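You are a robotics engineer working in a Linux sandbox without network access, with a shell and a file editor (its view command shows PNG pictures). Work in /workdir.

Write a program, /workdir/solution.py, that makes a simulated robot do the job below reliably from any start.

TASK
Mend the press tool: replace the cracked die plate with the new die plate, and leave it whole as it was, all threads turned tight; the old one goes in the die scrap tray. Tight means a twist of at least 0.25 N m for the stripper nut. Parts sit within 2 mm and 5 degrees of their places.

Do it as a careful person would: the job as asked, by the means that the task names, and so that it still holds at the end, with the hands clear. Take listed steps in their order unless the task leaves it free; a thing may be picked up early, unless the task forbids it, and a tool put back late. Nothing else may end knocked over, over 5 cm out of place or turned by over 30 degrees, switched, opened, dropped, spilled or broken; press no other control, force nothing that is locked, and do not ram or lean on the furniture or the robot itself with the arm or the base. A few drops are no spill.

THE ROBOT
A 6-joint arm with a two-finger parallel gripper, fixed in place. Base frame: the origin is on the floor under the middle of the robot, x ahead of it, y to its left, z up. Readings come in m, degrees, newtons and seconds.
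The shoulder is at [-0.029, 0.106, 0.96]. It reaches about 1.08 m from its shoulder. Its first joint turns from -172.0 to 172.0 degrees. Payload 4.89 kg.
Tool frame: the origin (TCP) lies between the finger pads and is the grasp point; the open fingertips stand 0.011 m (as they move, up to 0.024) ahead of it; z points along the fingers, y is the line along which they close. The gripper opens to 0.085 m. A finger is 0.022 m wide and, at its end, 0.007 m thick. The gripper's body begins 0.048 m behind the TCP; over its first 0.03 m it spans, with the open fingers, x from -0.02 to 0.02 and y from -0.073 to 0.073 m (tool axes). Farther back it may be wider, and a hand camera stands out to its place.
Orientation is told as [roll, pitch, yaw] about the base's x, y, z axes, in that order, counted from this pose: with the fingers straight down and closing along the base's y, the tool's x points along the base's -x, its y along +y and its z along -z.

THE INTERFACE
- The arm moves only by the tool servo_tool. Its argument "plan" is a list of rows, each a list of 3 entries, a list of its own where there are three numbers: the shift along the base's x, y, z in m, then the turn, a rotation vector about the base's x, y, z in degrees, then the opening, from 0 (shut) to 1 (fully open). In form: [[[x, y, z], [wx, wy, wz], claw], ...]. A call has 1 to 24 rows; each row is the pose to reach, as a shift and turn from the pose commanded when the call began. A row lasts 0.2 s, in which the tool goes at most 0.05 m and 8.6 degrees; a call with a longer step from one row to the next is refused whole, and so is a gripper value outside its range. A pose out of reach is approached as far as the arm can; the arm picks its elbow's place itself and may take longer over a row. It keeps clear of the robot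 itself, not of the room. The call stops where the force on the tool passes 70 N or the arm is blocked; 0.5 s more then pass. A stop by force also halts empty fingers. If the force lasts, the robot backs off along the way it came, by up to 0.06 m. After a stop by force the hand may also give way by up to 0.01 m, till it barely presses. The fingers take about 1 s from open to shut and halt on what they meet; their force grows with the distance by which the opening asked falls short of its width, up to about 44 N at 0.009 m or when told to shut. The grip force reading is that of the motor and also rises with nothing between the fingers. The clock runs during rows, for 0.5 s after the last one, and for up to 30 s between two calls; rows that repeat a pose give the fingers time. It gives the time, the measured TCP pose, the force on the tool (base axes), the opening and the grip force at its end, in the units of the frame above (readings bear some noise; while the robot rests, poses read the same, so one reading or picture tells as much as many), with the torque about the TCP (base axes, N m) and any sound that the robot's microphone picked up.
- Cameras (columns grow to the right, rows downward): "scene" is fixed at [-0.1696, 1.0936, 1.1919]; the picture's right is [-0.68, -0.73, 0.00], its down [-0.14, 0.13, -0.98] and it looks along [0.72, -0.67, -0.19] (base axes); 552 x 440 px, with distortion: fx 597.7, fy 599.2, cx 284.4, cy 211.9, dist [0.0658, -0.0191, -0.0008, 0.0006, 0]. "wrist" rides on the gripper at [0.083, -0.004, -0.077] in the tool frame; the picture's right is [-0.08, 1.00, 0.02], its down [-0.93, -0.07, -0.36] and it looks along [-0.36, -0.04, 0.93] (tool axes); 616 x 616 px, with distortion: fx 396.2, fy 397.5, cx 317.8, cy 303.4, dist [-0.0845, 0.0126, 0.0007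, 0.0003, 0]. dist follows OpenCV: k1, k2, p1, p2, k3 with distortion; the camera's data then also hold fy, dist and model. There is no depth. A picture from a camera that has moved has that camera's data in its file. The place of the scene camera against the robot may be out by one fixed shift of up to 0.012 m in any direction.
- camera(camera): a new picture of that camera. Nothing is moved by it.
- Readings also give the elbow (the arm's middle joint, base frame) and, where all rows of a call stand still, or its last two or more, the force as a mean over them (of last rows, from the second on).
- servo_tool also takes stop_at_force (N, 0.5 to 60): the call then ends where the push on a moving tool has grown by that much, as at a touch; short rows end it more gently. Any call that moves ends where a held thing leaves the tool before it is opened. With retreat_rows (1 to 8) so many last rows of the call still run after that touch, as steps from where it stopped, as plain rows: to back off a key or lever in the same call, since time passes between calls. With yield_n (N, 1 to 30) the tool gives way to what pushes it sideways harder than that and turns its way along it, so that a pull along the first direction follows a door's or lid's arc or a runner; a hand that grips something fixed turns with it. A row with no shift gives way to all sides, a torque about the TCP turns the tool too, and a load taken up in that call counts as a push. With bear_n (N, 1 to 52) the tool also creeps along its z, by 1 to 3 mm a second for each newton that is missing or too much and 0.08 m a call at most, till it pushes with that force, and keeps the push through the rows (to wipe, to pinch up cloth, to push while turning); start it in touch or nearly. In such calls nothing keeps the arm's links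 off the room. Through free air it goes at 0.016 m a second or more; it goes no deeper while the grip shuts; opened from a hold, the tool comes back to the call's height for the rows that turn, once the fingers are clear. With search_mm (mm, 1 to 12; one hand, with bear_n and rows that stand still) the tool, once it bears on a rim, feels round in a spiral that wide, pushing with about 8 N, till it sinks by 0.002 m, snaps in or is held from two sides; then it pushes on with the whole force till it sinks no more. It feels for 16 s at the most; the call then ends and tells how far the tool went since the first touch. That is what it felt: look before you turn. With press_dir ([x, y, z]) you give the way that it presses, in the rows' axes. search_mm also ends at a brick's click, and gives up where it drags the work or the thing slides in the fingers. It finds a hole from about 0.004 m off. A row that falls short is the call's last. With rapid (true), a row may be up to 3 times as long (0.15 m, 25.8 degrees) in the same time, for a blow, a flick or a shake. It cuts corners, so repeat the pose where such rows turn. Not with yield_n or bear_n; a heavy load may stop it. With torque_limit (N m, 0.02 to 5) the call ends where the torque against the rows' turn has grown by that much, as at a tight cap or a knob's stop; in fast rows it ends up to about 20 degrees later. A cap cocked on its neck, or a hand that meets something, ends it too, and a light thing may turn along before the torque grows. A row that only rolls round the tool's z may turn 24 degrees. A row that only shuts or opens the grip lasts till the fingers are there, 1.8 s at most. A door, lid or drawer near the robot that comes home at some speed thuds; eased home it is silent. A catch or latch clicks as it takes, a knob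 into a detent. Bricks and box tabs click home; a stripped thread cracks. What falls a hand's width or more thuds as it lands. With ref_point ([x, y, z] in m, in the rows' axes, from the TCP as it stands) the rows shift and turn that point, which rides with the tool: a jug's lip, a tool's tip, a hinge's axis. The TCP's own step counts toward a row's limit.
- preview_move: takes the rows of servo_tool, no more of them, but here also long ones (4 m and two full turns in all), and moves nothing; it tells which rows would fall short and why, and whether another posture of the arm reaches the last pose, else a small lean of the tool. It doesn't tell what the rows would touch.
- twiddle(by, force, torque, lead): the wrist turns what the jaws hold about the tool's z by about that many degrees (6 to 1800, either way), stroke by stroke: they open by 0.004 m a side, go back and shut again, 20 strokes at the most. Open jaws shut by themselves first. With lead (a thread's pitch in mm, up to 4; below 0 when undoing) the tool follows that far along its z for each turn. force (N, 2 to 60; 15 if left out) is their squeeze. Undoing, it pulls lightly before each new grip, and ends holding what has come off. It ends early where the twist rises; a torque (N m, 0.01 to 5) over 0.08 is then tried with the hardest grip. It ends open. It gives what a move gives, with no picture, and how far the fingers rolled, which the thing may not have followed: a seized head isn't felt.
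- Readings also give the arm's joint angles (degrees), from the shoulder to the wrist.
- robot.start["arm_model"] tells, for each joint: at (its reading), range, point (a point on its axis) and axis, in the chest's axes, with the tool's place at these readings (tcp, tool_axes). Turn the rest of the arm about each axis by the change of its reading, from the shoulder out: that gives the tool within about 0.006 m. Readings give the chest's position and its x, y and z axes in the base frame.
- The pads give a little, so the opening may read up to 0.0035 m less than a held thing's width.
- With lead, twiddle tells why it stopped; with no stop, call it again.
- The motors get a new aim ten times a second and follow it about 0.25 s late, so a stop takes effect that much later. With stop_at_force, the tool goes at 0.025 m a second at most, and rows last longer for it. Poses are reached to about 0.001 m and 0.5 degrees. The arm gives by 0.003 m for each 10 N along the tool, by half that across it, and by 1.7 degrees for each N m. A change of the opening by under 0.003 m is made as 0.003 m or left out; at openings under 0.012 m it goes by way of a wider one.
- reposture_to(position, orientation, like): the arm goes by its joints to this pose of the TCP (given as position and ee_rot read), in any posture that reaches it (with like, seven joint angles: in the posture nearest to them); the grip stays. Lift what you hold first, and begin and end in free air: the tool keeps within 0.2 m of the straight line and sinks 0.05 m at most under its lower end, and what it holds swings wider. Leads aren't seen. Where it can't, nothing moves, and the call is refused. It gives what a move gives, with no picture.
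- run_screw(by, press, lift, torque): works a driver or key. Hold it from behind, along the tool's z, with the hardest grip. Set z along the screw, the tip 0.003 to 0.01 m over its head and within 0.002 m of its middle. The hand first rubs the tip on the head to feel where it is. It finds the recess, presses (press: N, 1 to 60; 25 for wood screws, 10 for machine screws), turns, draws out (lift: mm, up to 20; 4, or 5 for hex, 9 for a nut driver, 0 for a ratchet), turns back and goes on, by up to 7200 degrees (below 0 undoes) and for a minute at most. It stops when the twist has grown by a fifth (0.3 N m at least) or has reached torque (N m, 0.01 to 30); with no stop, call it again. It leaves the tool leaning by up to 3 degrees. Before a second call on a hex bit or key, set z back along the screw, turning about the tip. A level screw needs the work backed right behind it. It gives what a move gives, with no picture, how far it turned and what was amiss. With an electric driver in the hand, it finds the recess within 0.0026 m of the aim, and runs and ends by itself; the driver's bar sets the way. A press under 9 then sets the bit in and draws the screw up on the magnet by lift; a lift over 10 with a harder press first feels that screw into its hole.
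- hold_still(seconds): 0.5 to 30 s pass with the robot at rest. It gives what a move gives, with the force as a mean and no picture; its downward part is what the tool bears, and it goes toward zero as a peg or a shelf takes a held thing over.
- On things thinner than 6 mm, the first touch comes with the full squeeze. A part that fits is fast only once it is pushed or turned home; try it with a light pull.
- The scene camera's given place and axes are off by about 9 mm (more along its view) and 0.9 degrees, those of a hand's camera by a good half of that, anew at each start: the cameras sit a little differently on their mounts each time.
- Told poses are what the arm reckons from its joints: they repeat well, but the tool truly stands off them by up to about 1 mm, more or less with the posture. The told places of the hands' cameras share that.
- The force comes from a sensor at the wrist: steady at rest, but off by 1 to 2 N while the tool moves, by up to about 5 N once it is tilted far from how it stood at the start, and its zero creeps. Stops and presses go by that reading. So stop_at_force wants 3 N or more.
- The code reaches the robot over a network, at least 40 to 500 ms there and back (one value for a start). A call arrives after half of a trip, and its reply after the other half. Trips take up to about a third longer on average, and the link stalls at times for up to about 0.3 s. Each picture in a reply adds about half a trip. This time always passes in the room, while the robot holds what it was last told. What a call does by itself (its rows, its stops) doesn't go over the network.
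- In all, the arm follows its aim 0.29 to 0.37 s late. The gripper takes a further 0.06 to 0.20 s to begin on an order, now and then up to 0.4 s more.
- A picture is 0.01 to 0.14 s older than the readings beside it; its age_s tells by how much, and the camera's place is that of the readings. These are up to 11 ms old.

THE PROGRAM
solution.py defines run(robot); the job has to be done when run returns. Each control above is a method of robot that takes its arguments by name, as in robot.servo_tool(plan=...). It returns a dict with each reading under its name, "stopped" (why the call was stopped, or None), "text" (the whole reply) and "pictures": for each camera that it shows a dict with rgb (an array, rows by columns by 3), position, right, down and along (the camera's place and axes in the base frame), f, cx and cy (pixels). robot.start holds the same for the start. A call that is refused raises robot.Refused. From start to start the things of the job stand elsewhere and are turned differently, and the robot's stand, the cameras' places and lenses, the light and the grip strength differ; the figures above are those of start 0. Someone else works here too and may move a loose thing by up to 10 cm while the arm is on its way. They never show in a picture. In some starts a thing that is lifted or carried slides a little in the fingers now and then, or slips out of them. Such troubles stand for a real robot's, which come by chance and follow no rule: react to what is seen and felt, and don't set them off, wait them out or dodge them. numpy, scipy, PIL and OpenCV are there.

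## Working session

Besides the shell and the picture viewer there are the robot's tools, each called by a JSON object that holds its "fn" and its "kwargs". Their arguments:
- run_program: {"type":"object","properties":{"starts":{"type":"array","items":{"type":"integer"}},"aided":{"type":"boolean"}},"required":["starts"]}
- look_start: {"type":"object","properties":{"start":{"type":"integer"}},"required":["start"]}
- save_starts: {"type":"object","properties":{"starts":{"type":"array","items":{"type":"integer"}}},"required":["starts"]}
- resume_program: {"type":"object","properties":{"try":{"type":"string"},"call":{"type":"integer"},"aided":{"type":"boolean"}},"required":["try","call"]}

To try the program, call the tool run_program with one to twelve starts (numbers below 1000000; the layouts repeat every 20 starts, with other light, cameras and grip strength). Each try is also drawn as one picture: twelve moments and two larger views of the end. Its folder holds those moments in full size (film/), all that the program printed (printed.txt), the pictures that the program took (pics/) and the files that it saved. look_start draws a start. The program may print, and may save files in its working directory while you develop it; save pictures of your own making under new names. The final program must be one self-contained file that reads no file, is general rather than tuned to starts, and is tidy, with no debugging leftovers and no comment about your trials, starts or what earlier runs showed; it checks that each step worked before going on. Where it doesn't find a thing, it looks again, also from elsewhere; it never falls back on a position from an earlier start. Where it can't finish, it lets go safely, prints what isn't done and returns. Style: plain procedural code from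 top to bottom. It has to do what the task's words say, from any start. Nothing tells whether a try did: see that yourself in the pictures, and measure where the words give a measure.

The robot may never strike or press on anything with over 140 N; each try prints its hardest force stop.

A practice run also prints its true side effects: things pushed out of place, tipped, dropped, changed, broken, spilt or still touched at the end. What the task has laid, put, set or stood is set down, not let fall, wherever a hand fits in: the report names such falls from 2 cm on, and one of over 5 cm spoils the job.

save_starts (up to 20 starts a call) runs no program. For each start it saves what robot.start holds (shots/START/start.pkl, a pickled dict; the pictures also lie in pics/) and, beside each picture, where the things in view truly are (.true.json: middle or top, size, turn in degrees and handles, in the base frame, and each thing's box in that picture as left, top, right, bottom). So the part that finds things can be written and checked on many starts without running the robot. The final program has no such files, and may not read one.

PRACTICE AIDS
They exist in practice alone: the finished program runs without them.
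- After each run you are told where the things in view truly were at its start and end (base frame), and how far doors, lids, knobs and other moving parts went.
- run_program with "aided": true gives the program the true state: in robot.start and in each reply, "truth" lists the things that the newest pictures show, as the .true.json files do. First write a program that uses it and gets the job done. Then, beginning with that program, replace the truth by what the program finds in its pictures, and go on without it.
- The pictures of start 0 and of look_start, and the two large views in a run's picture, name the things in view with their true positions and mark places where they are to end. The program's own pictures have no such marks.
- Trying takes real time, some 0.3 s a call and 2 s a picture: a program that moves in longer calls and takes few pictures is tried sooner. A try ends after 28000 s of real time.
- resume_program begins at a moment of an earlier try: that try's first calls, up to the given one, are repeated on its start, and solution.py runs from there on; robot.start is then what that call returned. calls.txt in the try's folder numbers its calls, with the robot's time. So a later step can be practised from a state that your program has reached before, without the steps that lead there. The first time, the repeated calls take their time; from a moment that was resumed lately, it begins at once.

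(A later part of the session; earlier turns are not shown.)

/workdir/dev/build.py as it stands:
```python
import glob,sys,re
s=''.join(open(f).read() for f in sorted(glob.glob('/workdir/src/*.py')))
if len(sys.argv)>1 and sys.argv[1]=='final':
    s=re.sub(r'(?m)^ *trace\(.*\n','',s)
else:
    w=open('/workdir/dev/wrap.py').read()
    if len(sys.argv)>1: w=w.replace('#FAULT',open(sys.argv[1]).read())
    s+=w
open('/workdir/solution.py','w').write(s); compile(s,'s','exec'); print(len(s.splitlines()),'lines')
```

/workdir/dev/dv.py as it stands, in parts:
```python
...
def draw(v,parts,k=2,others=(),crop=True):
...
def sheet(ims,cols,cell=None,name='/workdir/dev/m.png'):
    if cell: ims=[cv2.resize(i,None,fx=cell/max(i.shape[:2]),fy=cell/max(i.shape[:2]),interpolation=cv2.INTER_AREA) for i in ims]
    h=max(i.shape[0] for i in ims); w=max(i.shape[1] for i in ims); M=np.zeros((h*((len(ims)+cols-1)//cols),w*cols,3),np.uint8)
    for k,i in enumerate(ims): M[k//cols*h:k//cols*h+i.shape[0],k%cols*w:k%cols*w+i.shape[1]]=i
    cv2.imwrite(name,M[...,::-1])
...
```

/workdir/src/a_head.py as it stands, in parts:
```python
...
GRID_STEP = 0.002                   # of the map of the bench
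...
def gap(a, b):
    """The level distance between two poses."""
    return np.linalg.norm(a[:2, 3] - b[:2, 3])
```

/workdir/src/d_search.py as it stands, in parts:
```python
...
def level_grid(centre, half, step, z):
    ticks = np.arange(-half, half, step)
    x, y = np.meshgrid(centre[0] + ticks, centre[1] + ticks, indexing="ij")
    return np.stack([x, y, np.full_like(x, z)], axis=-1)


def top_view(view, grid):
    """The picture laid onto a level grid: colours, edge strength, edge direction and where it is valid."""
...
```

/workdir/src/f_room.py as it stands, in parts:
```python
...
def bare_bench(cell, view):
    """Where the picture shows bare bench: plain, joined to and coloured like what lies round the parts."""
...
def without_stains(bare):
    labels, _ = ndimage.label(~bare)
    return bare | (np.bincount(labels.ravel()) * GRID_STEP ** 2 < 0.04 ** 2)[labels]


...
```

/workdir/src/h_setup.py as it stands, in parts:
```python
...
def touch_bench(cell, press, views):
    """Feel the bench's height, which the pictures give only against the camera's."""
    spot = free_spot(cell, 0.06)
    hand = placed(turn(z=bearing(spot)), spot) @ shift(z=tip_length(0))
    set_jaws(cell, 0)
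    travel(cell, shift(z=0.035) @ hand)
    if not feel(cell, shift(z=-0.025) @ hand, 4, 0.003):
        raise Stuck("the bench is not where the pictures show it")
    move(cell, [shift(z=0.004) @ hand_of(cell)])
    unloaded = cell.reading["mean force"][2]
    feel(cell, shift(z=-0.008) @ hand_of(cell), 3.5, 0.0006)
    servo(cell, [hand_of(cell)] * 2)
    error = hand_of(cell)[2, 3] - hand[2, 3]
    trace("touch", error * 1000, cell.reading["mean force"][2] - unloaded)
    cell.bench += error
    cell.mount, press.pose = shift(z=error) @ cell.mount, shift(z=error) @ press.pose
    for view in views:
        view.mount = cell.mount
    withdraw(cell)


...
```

```bash
cd /workdir && cat runs/007_start2/log.txt; sed -i 's/"mean force"/"contact_force"/' src/h_setup.py && python dev/build.py
```

```text
[10|20] calibrate [0.8, 0.84, 0.9, 0.85, 0.92] [802.39 381.02 745.56] y-97.0 t0.0 1.07 [-2.76 -0.27  0.11] (1.9s)
[13|33]   * servo_tool {'stop_at_force': 4} [0.6807, 0.4197, 0.7625] [0.1, 0.0, 33.8] F [-0.3, 0.1, 0.2] M [0.0, -0.06, 0.02] o 0.0 stopped in row 17: the force on the tool changed by as much as was asked; the commanded po   
[14|34] end 5.917
1326 lines
```

{"fn": "run_program", "kwargs": {"starts": [2], "aided": true}}

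```text
start 2: the program ran to its end; ended at 1817 s after 481 calls; force stops 0; side effects: none; picture: runs/008_start2/film.png
truly, at the start (base frame, m): new die plate middle [0.67, 0.284, 0.746], turned 89.0 degrees; strip guide plate middle [0.802, 0.381, 0.781], turned -97.0 degrees; stripper plate middle [0.802, 0.381, 0.791], turned -97.0 degrees; stop collar middle [0.812, 0.465, 0.791], turned -97.0 degrees; stop collar middle [0.792, 0.298, 0.791], turned -97.0 degrees; punch bolster middle [0.802, 0.381, 0.832], turned -97.0 degrees; stripper nut middle [0.806, 0.414, 0.806], turned -97.0 degrees; stripper nut middle [0.798, 0.348, 0.806], turned -97.0 degrees; cracked die plate middle [0.802, 0.381, 0.769], turned -97.0 degrees; die scrap tray top [0.88, 0.107, 0.742], turned -59.0 degrees
truly, at the end (base frame, m): new die plate middle [0.797, 0.371, 0.769], turned 82.0 degrees; strip guide plate middle [0.797, 0.371, 0.781], turned -98.0 degrees; stripper plate middle [0.797, 0.371, 0.791], turned -98.0 degrees; stop collar middle [0.808, 0.454, 0.791], turned -98.0 degrees; stop collar middle [0.785, 0.288, 0.791], turned -98.0 degrees; punch bolster middle [0.797, 0.371, 0.832], turned -98.0 degrees; stripper nut middle [0.801, 0.404, 0.806], turned 111.0 degrees; stripper nut middle [0.792, 0.338, 0.806], turned 141.0 degrees; cracked die plate middle [0.88, 0.108, 0.75], turned 121.0 degrees; die scrap tray top [0.88, 0.107, 0.742], turned -59.0 degrees; die scrap tray middle [0.88, 0.107, 0.755], turned -59.0 degrees; die shoe middle [0.797, 0.371, 0.791], turned -98.0 degrees; leaflet middle [1.045, 0.469, 0.868], turned -106.0 degrees
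The press tool is mended and the cracked die plate is in the scrap tray.
```

```bash
cd /workdir; cut -c1-260 runs/008_start2/log.txt
```

```text
[10|20] calibrate [0.78, 0.85, 0.9, 0.84, 0.92] [802.36 381.02 747.37] y-97.0 t0.0 1.071 [-2.7  -0.36  2.1 ] (1.9s)
[13|33]   * servo_tool {'stop_at_force': 4} [0.678, 0.4087, 0.7625] [0.0, -0.1, 33.5] F [-0.2, -0.3, 0.6] M [0.07, -0.07, 0.02] o 0.0 stopped in row 18: the force on the tool changed by as much as was asked; the commanded po   
[15|37]   * servo_tool {'stop_at_force': 3.5} [0.678, 0.4086, 0.7623] [0.0, -0.1, 33.5] F [-0.1, 0.1, 0.6] M [-0.03, -0.02, 0.01] o 0.0 stopped in row 9: the force on the tool changed by as much as was asked; the commanded pos   
[16|38] touch -9.068 0.3
[20|48] search v6 scrap tray () True 0.678 [879.32 106.16 738.3 ] y120.6 t0.0 (0.4s)
[22|54] confirm v7 scrap tray True 0.71 [880.07 106.47 738.3 ] y120.6 t0.0 [1.05 1.04 0.96] (0.1s)
[22|54] search v6 new die plate () True 0.76 [673.04 284.16 734.82] y89.0 t7.7 (0.8s)
[25|62] confirm v8 new die plate True 0.925 [669.85 283.33 738.3 ] y88.9 t0.0 [1.07 1.07 1.07] (0.1s)
[28|70] follow v9 scrap tray True 0.746 [880.13 106.38 738.3 ] y120.7 t0.0 (0.0s)
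[31|76] follow v10 die shoe True 0.853 [802.05 380.96 738.3 ] y-96.9 t0.0 (0.0s)
[31|76] follow v10 punch bolster True 0.953 [802.26 380.92 819.67] y-97.0 t0.0 (0.0s)
[31|76] best_grip punch bolster [802.26 380.92 839.21] y83.0 t0.0 hold [ -0.    -0.   -19.54] y-180.0 t0.0 (0.0s)
[42|93] pick punch bolster 0.049 35.0 (0.1s)
[44|98] hold punch bolster 0.768 [-0.09 -0.3  -0.16] [ 0.1  -0.01  0.08]
[48|106]   * servo_tool {'stop_at_force': 7} [0.8801, 0.1071, 0.7902] [-0.1, 0.0, 30.2] F [0.0, 0.1, -4.6] M [-0.04, -0.01, 0.02] o 0.049 stopped in row 16: the force on the tool changed by as much as was asked; the commanded po   
[48|106] lower punch bolster 3.343 (0.0s)
[53|112] follow v12 punch bolster False 0.251 [880.13 106.38 767.16] y-149.3 t0.0 (0.0s)
[53|112] search v12 punch bolster (False,) True 0.94 [880.12 107.38 770.72] y-149.7 t0.2 (0.7s)
[55|115] confirm v13 punch bolster True 0.949 [879.97 107.27 770.49] y-149.7 t0.0 [1.07 1.07 1.07] (0.1s)
[55|115] bring =========== done punch bolster aside (1.2s)
[59|126] follow v15 scrap tray True 0.737 [880.18 106.53 738.3 ] y120.7 t0.0 (0.0s)
[62|133] follow v16 new die plate True 0.893 [669.77 283.35 738.3 ] y89.0 t0.0 (0.0s)
[64|137] follow v17 punch bolster True 0.921 [880.05 107.17 770.49] y-149.7 t0.0 (0.0s)
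[69|148] follow v19 die shoe True 0.88 [802.16 380.84 738.3 ] y-96.9 t0.0 (0.0s)
[69|148] follow v19 right nut True 0.886 [798.29 347.77 796.12] y-96.9 t0.0 (0.0s)
[69|148] best_grip right nut [798.29 347.77 826.95] y83.1 t0.0 hold [ -0.    -0.   -30.84] y-180.0 t0.0 (0.3s)
[79|226]   * twiddle {'by': -1800, 'force': 30, 'torque': 1.5, 'lead': -1.25} [0.7985, 0.3479, 0.8305] [0.6, -0.4, 162.7] F [-0.2, 0.3, -0.3] M [-0.04, -0.03, 0.0] o 0.039   -800.0 
[82|293]   * twiddle {'by': -1800, 'force': 30, 'torque': 1.5, 'lead': -1.25} [0.7988, 0.3479, 0.8338] [0.3, -0.6, 162.7] F [-0.4, 0.5, -0.1] M [-0.06, -0.08, 0.0] o 0.039   -720.0 
[86|358]   * twiddle {'by': -1800, 'force': 30, 'torque': 1.5, 'lead': -1.25} [0.7986, 0.348, 0.842] [-0.4, -0.1, 162.5] F [-0.7, 0.2, -1.0] M [-0.02, -0.09, 0.0] o 0.025 it has come off its thread and is still held  -720.0 
[87|360] pick right nut 0.025 36.3 (0.5s)
[89|363] hold right nut 0.762 [ 0.22 -0.1  -3.31] [ 0.08  0.18 -0.  ]
[93|370]   * servo_tool {'stop_at_force': 4} [0.7067, 0.4964, 0.7712] [0.0, 0.0, 173.1] F [0.3, 0.1, -0.3] M [-0.02, 0.03, 0.03] o 0.025 stopped in row 11: the force on the tool changed by as much as was asked; the commanded po   
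[93|370] lower right nut -1.241 (0.0s)
[99|383] follow v21 right nut True 0.921 [706.44 496.41 738.3 ] y-6.9 t0.0 (0.0s)
[99|383] bring =========== done right nut aside (1.6s)
[104|393] follow v23 scrap tray True 0.737 [880.03 106.55 738.3 ] y120.8 t0.0 (0.0s)
[107|400] follow v24 new die plate True 0.893 [669.69 283.62 738.3 ] y89.1 t0.0 (0.0s)
[109|404] follow v25 right nut True 0.93 [706.62 496.5  738.3 ] y-6.9 t0.0 (0.0s)
[112|412] follow v26 punch bolster True 0.943 [880.11 107.4  770.49] y-149.8 t0.0 (0.0s)
[116|419] follow v28 scrap tray True 0.728 [880.2  106.42 738.3 ] y120.7 t0.0 (0.0s)
[119|426] follow v29 new die plate True 0.899 [669.93 283.27 738.3 ] y89.0 t0.0 (0.0s)
[121|430] follow v30 right nut True 0.919 [706.61 496.37 738.3 ] y-6.9 t0.0 (0.0s)
[124|437] follow v31 punch bolster True 0.935 [880.09 107.09 770.49] y-149.7 t0.0 (0.0s)
[130|453] follow v33 scrap tray True 0.75 [880.41 106.33 738.3 ] y120.7 t0.0 (0.0s)
[133|460] follow v34 new die plate True 0.893 [669.74 283.51 738.3 ] y89.0 t0.0 (0.0s)
[135|464] follow v35 right nut True 0.936 [706.5  496.63 738.3 ] y-6.9 t0.0 (0.0s)
[138|471] follow v36 punch bolster True 0.902 [879.81 107.1  770.49] y-149.7 t0.0 (0.0s)
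[142|481] follow v38 die shoe True 0.852 [802.14 380.78 738.3 ] y-96.9 t0.0 (0.0s)
[142|481] follow v38 left nut True 0.823 [806.33 413.71 796.12] y-96.9 t0.0 (0.0s)
[142|481] best_grip left nut [806.33 413.71 826.95] y83.1 t0.0 hold [ -0.    -0.   -30.84] y-180.0 t0.0 (0.3s)
[152|561]   * twiddle {'by': -1800, 'force': 30, 'torque': 1.5, 'lead': -1.25} [0.8065, 0.4139, 0.8311] [-0.4, 0.4, 172.2] F [-0.3, 0.9, 0.1] M [-0.1, -0.05, -0.01] o 0.039   -810.0 
[156|628]   * twiddle {'by': -1800, 'force': 30, 'torque': 1.5, 'lead': -1.25} [0.8065, 0.4136, 0.8339] [-0.5, 0.3, 172.2] F [0.0, 0.0, 0.0] M [0.0, -0.03, 0.0] o 0.039   -720.0 
[158|694]   * twiddle {'by': -1800, 'force': 30, 'torque': 1.5, 'lead': -1.25} [0.8063, 0.4138, 0.8376] [0.3, 0.0, 172.4] F [-0.5, 0.2, 0.2] M [-0.02, -0.09, 0.0] o 0.039   -720.0 
[162|773]   * twiddle {'by': -1800, 'force': 30, 'torque': 1.5, 'lead': -1.25} [0.807, 0.4136, 0.8393] [0.3, -0.5, 171.9] F [-0.1, 0.4, 0.4] M [-0.04, -0.04, 0.01] o 0.039   -720.0 
[166|821]   * twiddle {'by': -1800, 'force': 30, 'torque': 1.5, 'lead': -1.25} [0.8072, 0.4144, 0.8455] [0.4, 0.1, 172.0] F [-0.4, 0.3, -0.6] M [-0.04, -0.05, -0.01] o 0.025 it has come off its thread and is still held  -360.0 
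[167|823] pick left nut 0.025 35.9 (0.5s)
[169|828] hold left nut 0.777 [ 0.75 -0.13 -6.02] [ 0.02  0.04 -0.  ]
[173|834]   * servo_tool {'stop_at_force': 4} [0.6503, 0.1766, 0.7738] [0.1, -0.1, 143.1] F [-0.2, 0.0, 1.2] M [0.0, 0.0, 0.01] o 0.025 stopped in row 10: the force on the tool changed by as much as was asked; the commanded po   
[173|834] lower left nut -1.357 (0.0s)
[179|847] follow v40 left nut True 0.901 [649.34 177.16 738.3 ] y-36.9 t0.0 (0.0s)
[179|847] bring =========== done left nut aside (2.7s)
[183|855] follow v42 die shoe True 0.857 [802.14 380.61 738.3 ] y-96.9 t0.0 (0.0s)
[183|855] follow v42 stripper plate True 0.888 [802.33 380.85 785.41] y-97.0 t0.0 (0.0s)
[183|855] best_grip stripper plate [802.33 380.85 808.03] y83.0 t0.0 hold [ -0.    -0.   -22.62] y-180.0 t0.0 (0.2s)
[193|871] pick stripper plate 0.049 36.0 (0.2s)
[196|878] hold stripper plate 0.923 [-0.54 -0.2  -0.8 ] [0.11 0.32 0.09]
[200|884]   * servo_tool {'stop_at_force': 4} [0.6925, 0.0972, 0.7608] [0.0, -0.3, 53.3] F [-0.1, 0.2, 0.8] M [-0.06, 0.04, 0.02] o 0.049 stopped in row 11: the force on the tool changed by as much as was asked; the commanded po   
[200|884] lower stripper plate -0.913 (0.0s)
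[205|891] follow v44 stripper plate True 0.929 [691.81  97.22 738.3 ] y-126.8 t0.0 (0.0s)
[205|891] bring =========== done stripper plate aside (0.7s)
[210|902] follow v46 die shoe True 0.806 [802.06 380.71 738.3 ] y-96.9 t0.0 (0.0s)
[210|902] follow v46 guide plate True 0.901 [802.23 380.98 776.84] y-96.9 t0.0 (0.0s)
[210|902] best_grip guide plate [802.23 380.98 798.59] y83.1 t0.0 hold [ -0.    -0.   -21.75] y-180.0 t0.0 (0.2s)
[221|919] pick guide plate 0.054 35.7 (0.3s)
[224|928] hold guide plate 0.91 [ 0.11 -0.2   0.09] [-0.11  0.58 -0.02]
[228|934]   * servo_tool {'stop_at_force': 4} [0.7422, -0.0026, 0.7589] [0.1, -0.8, 53.0] F [-0.6, 0.6, -2.3] M [-0.04, -0.12, 0.01] o 0.054 stopped in row 12: the force on the tool changed by as much as was asked; the commanded po   
[228|934] lower guide plate -1.053 (0.0s)
[233|941] follow v48 guide plate True 0.926 [741.96  -2.37 738.3 ] y-126.7 t0.0 (0.0s)
[233|941] bring =========== done guide plate aside (0.8s)
[238|952] follow v50 die shoe False 0.088 [802.06 380.71 738.3 ] y-96.9 t0.0 (0.0s)
[238|952] search v50 die shoe (False,) True 0.768 [798.3  370.97 738.3 ] y-97.7 t0.0 (0.3s)
[240|954] confirm v51 die shoe True 0.808 [798.11 370.48 738.3 ] y-97.7 t0.0 [1.07 1.07 1.07] (0.2s)
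[240|954] follow v51 cracked die plate True 0.779 [798.86 370.69 761.86] y-98.1 t0.0 (0.0s)
[240|954] best_grip cracked die plate [798.86 370.69 782.69] y81.9 t0.0 hold [ -0.    -0.   -20.83] y-180.0 t0.0 (0.3s)
[251|974] pick cracked die plate 0.058 35.7 (0.3s)
[254|982] hold cracked die plate 0.838 [ 0.25 -0.25 -0.26] [0.24 0.15 0.26]
[258|989]   * servo_tool {'stop_at_force': 4} [0.7916, -0.1044, 0.7587] [-0.3, 0.0, 22.9] F [-0.6, 0.3, -5.6] M [-0.02, -0.12, 0.0] o 0.058 stopped in row 11: the force on the tool changed by as much as was asked; the commanded po   
[258|989] lower cracked die plate -0.689 (0.0s)
[263|996] follow v53 cracked die plate True 0.893 [ 791.82 -103.72  738.3 ] y-157.1 t0.0 (0.0s)
[263|996] bring =========== done cracked die plate aside (1.4s)
[266|1003] follow v54 new die plate True 0.893 [669.87 283.21 738.3 ] y88.9 t0.0 (0.0s)
[266|1003] best_grip new die plate [669.87 283.21 759.13] y88.9 t0.0 hold [  0.     0.   -20.83] y0.0 t0.0 (0.1s)
[277|1020] pick new die plate 0.058 36.0 (0.2s)
[279|1024] hold new die plate 0.748 [ 0.2  -0.2  -0.84] [ 0.1  -0.51 -0.16]
[279|1024] follow v55 die shoe False 0.308 [798.11 370.48 738.3 ] y-97.7 t0.0 (0.0s)
[279|1024] shoe moved [ 0. -0.  0.] [0. 0. 0.] 0.308
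[283|1030]   * servo_tool {'stop_at_force': 8} [0.7978, 0.3701, 0.7824] [0.0, 0.4, 82.2] F [-0.8, 0.4, -4.5] M [-0.06, -0.1, 0.02] o 0.058 stopped in row 10: the force on the tool changed by as much as was asked; the commanded po   
[283|1030] lower new die plate -1.126 (0.0s)
[283|1030] short new die plate -1.126
[288|1037] follow v56 die shoe True 0.826 [797.69 370.13 738.3 ] y-97.8 t0.0 (0.0s)
[288|1037] follow v56 new die plate True 0.889 [797.67 369.99 761.86] y82.1 t0.0 (0.0s)
[288|1037] bring =========== done new die plate press (0.5s)
[291|1044] follow v57 guide plate True 0.92 [742.24  -2.39 738.3 ] y-126.8 t0.0 (0.0s)
[291|1044] best_grip guide plate [742.24  -2.39 760.05] y53.2 t0.0 hold [ -0.    -0.   -21.75] y-180.0 t0.0 (0.1s)
[302|1062] pick guide plate 0.054 35.3 (0.2s)
[305|1070] hold guide plate 0.845 [ 0.11 -0.27 -0.54] [ 0.16 -2.83 -0.22]
[305|1070] follow v58 die shoe True 0.672 [797.65 370.31 738.3 ] y-97.9 t0.0 (0.0s)
[305|1070] shoe moved [-0.18 -0.06  0.  ] [ 0.    0.   -0.06] 0.672
[309|1077]   * servo_tool {'stop_at_force': 8} [0.7977, 0.3713, 0.7987] [-0.4, 2.9, 82.3] F [-0.8, 0.7, -1.8] M [-0.12, -0.15, 0.01] o 0.054 stopped in row 14: the force on the tool changed by as much as was asked; the commanded po   
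[309|1077] lower guide plate -0.403 (0.0s)
[309|1077] short guide plate -0.403
[314|1083] follow v59 die shoe True 0.779 [797.42 370.43 738.3 ] y-97.9 t0.0 (0.0s)
[314|1083] follow v59 guide plate True 0.87 [797.57 370.78 776.84] y-97.7 t0.0 (0.0s)
[314|1083] bring =========== done guide plate press (0.5s)
[316|1088] follow v60 stripper plate True 0.953 [691.99  96.93 738.3 ] y-126.9 t0.0 (0.0s)
[316|1088] best_grip stripper plate [691.99  96.93 760.92] y53.1 t0.0 hold [ -0.    -0.   -22.62] y-180.0 t0.0 (0.1s)
[327|1105] pick stripper plate 0.049 35.5 (0.1s)
[330|1112] hold stripper plate 0.833 [-0.01 -0.22 -1.02] [ 0.09 -0.01 -0.05]
[330|1112] follow v61 die shoe True 0.68 [797.87 370.42 738.3 ] y-97.9 t0.0 (0.0s)
[330|1112] shoe moved [-0.05  0.45  0.  ] [0.   0.   0.04] 0.68
[334|1118]   * servo_tool {'stop_at_force': 8} [0.798, 0.3702, 0.8084] [0.0, 0.1, 82.3] F [-0.6, 0.7, 1.1] M [-0.05, -0.07, 0.01] o 0.049 stopped in row 12: the force on the tool changed by as much as was asked; the commanded po   
[334|1118] lower stripper plate -0.643 (0.0s)
[334|1118] short stripper plate -0.643
[339|1125] follow v62 die shoe True 0.838 [797.34 370.24 738.3 ] y-97.9 t0.0 (0.0s)
[339|1125] follow v62 stripper plate True 0.87 [797.46 370.23 785.41] y-98.1 t0.0 (0.0s)
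[339|1125] bring =========== done stripper plate press (0.4s)
[341|1130] follow v63 left nut True 0.898 [649.39 177.09 738.3 ] y-36.9 t0.0 (0.0s)
[341|1130] best_grip left nut [649.39 177.09 769.14] y-36.9 t0.0 hold [  0.     0.   -30.84] y0.0 t0.0 (0.1s)
[352|1147] pick left nut 0.025 35.9 (0.1s)
[354|1152] hold left nut 0.808 [ 1.02 -0.2  -0.64] [ 0.12 -0.86  0.  ]
[354|1152] follow v64 die shoe True 0.726 [797.6  370.82 738.3 ] y-97.8 t0.0 (0.0s)
[354|1152] shoe moved [-0.61  0.18  0.  ] [0.   0.   0.09] 0.726
[358|1158]   * servo_tool {'stop_at_force': 5} [0.8017, 0.4028, 0.8354] [-0.3, 0.7, 82.1] F [0.2, 0.0, 0.6] M [0.02, -0.05, 0.03] o 0.025 stopped in row 8: the force on the tool changed by as much as was asked; the commanded pos   
[358|1158] lower left nut 7.801 (0.0s)
[358|1158] short left nut 7.801
[359|1226]   * twiddle {'by': 1800, 'force': 30, 'torque': 0.4, 'lead': 1.25} [0.8019, 0.4035, 0.8306] [0.0, -0.8, -128.5] F [-0.3, -0.1, -0.1] M [0.03, -0.05, 0.01] o 0.039   1110.0 
[363|1294]   * twiddle {'by': 1800, 'force': 30, 'torque': 0.4, 'lead': 1.25} [0.8021, 0.4036, 0.8285] [-0.4, 0.8, -128.9] F [-0.3, 0.2, 0.2] M [0.0, -0.06, 0.01] o 0.038   900.0 
[367|1366]   * twiddle {'by': 1800, 'force': 30, 'torque': 0.4, 'lead': 1.25} [0.8012, 0.4031, 0.8269] [0.0, -0.2, -149.4] F [-0.2, 0.2, 0.3] M [-0.01, -0.04, 0.02] o 0.038   721.0 
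[369|1425]   * twiddle {'by': 1800, 'force': 30, 'torque': 0.4, 'lead': 1.25} [0.8019, 0.4036, 0.8246] [0.0, -0.3, -57.5] F [-0.7, 0.5, -0.4] M [-0.06, -0.11, -0.01] o 0.038 the twist at the wrist rose to the torque asked for  247.0 
[375|1436] follow v65 die shoe True 0.837 [797.04 370.64 738.3 ] y-97.9 t0.0 (0.0s)
[375|1436] follow v65 left nut True 0.839 [801.62 403.38 796.12] y82.1 t0.0 (0.0s)
[375|1436] bring =========== done left nut press (0.6s)
[377|1441] follow v66 right nut True 0.928 [706.64 496.56 738.3 ] y-6.9 t0.0 (0.0s)
[377|1441] best_grip right nut [706.64 496.56 769.14] y53.1 t0.0 hold [  0.    -0.   -30.84] y-60.0 t0.0 (0.1s)
[388|1458] pick right nut 0.025 35.9 (0.2s)
[390|1462] hold right nut 0.817 [ 0.08 -0.11 -0.63] [ 0.42  0.13 -0.  ]
[394|1468]   * servo_tool {'stop_at_force': 4} [0.6629, 0.2989, 0.7687] [-0.5, 0.2, 22.0] F [-0.1, 0.4, 0.4] M [-0.02, -0.05, 0.01] o 0.025 stopped in row 12: the force on the tool changed by as much as was asked; the commanded po   
[394|1468] lower right nut -1.065 (0.0s)
[399|1476] follow v68 right nut True 0.913 [662.43 299.15 738.3 ] y-37.9 t0.0 (0.0s)
[399|1476] follow v68 right nut True 0.913 [662.43 299.14 738.3 ] y-37.9 t0.0 (0.0s)
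[399|1476] best_grip right nut [662.43 299.14 769.14] y-37.9 t0.0 hold [  0.     0.   -30.84] y0.0 t0.0 (0.1s)
[410|1493] pick right nut 0.025 35.8 (0.2s)
[412|1497] hold right nut 0.799 [-0.08 -0.13 -0.84] [-0.02  0.15  0.  ]
[412|1497] follow v69 die shoe False 0.0 [797.04 370.64 738.3 ] y-97.9 t0.0 (0.0s)
[412|1497] shoe moved [ 0. -0.  0.] [0. 0. 0.] 0.0
[416|1502]   * servo_tool {'stop_at_force': 5} [0.7928, 0.3379, 0.8357] [0.3, -0.5, -98.0] F [-0.1, -0.1, -2.7] M [-0.07, -0.18, -0.02] o 0.025 stopped in row 7: the force on the tool changed by as much as was asked; the commanded pos   
[416|1502] lower right nut 7.907 (0.0s)
[416|1502] short right nut 7.907
[417|1567]   * twiddle {'by': 1800, 'force': 30, 'torque': 0.4, 'lead': 1.25} [0.7926, 0.3373, 0.8346] [-0.6, 0.7, -138.0] F [-0.2, 0.3, 0.2] M [-0.02, -0.05, 0.01] o 0.038   940.0 
[419|1633]   * twiddle {'by': 1800, 'force': 30, 'torque': 0.4, 'lead': 1.25} [0.7929, 0.3375, 0.8321] [0.0, -0.1, -138.3] F [-0.7, 0.3, -0.1] M [-0.02, -0.12, -0.01] o 0.038   900.0 
[423|1723]   * twiddle {'by': 1800, 'force': 30, 'torque': 0.4, 'lead': 1.25} [0.7929, 0.3371, 0.8308] [-0.1, -0.2, 92.8] F [0.2, 0.3, -0.1] M [-0.03, 0.01, 0.0] o 0.038 the twist at the wrist rose to the torque asked for  627.0 
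[430|1732] follow v70 die shoe True 0.886 [796.84 370.55 738.3 ] y-98.0 t0.0 (0.0s)
[430|1732] follow v70 right nut True 0.904 [792.32 337.54 796.12] y-98.0 t0.0 (0.0s)
[430|1732] bring =========== done right nut press (1.0s)
[432|1736] follow v71 punch bolster True 0.934 [879.98 107.03 770.49] y-149.7 t0.0 (0.0s)
[432|1736] best_grip punch bolster [879.98 107.03 790.02] y30.3 t0.0 hold [ -0.    -0.   -19.54] y-180.0 t0.0 (0.0s)
[443|1753] pick punch bolster 0.049 34.6 (0.1s)
[445|1758] hold punch bolster 0.837 [ 0.76 -0.18 -0.36] [0.27 0.42 0.26]
[445|1758] follow v72 die shoe False 0.0 [796.84 370.55 738.3 ] y-98.0 t0.0 (0.0s)
[445|1758] shoe moved [-0.  0.  0.] [0. 0. 0.] 0.0
[449|1766]   * servo_tool {'stop_at_force': 8} [0.7971, 0.3694, 0.8389] [-0.2, -0.5, 81.8] F [0.5, 0.4, -4.3] M [-0.05, -0.01, 0.03] o 0.049 stopped in row 19: the force on the tool changed by as much as was asked; the commanded po   
[449|1766] lower punch bolster -0.656 (0.0s)
[449|1766] short punch bolster -0.656
[454|1772] follow v73 die shoe True 0.854 [796.99 370.62 738.3 ] y-97.9 t0.0 (0.0s)
[454|1772] follow v73 punch bolster True 0.943 [797.09 370.5  819.67] y-98.0 t0.0 (0.0s)
[454|1772] bring =========== done punch bolster press (0.3s)
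[457|1778] follow v74 scrap tray True 0.743 [880.17 106.33 738.3 ] y120.7 t0.0 (0.0s)
[459|1782] follow v75 cracked die plate True 0.888 [ 792.03 -103.54  738.3 ] y-157.0 t0.0 (0.0s)
[459|1782] best_grip cracked die plate [ 792.03 -103.54  759.13] y23.0 t0.0 hold [ -0.    -0.   -20.83] y-180.0 t0.0 (0.1s)
[470|1799] pick cracked die plate 0.058 35.6 (0.2s)
[472|1804] hold cracked die plate 0.848 [ 0.93 -0.12 -1.97] [ 0.35 -0.23  0.25]
[476|1810]   * servo_tool {'stop_at_force': 4} [0.8804, 0.1076, 0.7636] [-0.4, 0.1, -59.4] F [-0.2, 0.6, -4.9] M [-0.09, -0.12, 0.02] o 0.058 stopped in row 11: the force on the tool changed by as much as was asked; the commanded po   
[476|1810] lower cracked die plate -1.004 (0.0s)
[481|1816] follow v77 cracked die plate True 0.946 [880.22 107.19 741.8 ] y121.0 t0.0 (0.0s)
[481|1816] bring =========== done cracked die plate tray (0.4s)
[481|1816] end 22.217
```

```bash
cd /workdir; ls -la --time-style=full-iso runs/008_start2 | awk '{print $7,$9}' | sed -n '4,12p;25,28p;78,90p'; sed -n 219,226p runs/008_start2/calls.txt | cut -c1-300; du -sh runs/008_start2; df -h /workdir | tail -1
cat >> dev/dv.py <<'E'
def trace(*a): print(*a)
def L(run,n):
    d=pickle.load(open(glob.glob(f'/workdir/runs/{run}')[0]+'/v%03d.pkl'%n,'rb')); v=SimpleNamespace(**d['view']); v.image=cv2.imdecode(v.image,1).astype(np.float32)
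    c=SimpleNamespace(**d['cell']); c.view=v; v.truth=d['truth']
    if hasattr(c,'bench'): c.grid=level_grid(c.shoe.pose[:3,3],.6,GRID_STEP,c.bench); c.ground=np.zeros(c.grid.shape[:2],np.float32); c.by={p.name:p for p in c.parts}
    return c,v
E
cat > dev/t9.py <<'E'
exec(open('/workdir/dev/dv.py').read())
ims=[]
for n in (14,22,27,32,55,58,64,72):
    c,v=L('008_start2',n)
    if n<50:
        col=top_view(v,c.grid)[0]; b=without_stains(bare_bench(c,v)); col[~b]=col[~b]*.5+[0,0,90]; ims.append(col.astype(np.uint8)[::-1,::-1][150:550,150:550])
    else:
        c2,_=L('008_start2',n+1); held=[p for p,q in zip(c2.parts,c.parts) if gap(p.pose,q.pose)>.02][0]; held.pose=v.hand@held.hold
        ims.append(draw(v,[c.shoe,held],1,[held],crop=False))
sheet(ims,4,480)
E
python dev/t9.py
```

```text
00:00:00.000000000 calls.txt
02:56:46.628686052 film
00:00:00.000000000 film.png
02:56:08.848684671 log.txt
02:56:08.806679830 pics
02:56:08.848684671 printed.txt
02:25:10.825042365 solution.py
02:25:15.082219521 v001.pkl
02:25:19.839494707 v002.pkl
02:26:48.071715888 v015.pkl
02:26:52.129537647 v016.pkl
02:26:54.909954681 v017.pkl
02:26:59.055455914 v018.pkl
02:49:44.885614834 v068.pkl
02:49:57.768635156 v069.pkl
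02:54:57.957547663 v070.pkl
02:55:01.213652239 v071.pkl
02:55:16.810825600 v072.pkl
02:55:33.432763919 v073.pkl
02:55:37.628175779 v074.pkl
02:55:40.350027557 v075.pkl
02:55:56.886419601 v076.pkl
02:56:08.832551689 v077.pkl
219 915.1 s servo_tool
220 916.8 s servo_tool
221 919.1 s servo_tool
222 924.4 s servo_tool
223 927.5 s servo_tool
224 927.6 s camera
225 928.7 s servo_tool
226 929.8 s servo_tool
67M	runs/008_start2
/dev/vda        252G  2.3G   79G   3% /
```

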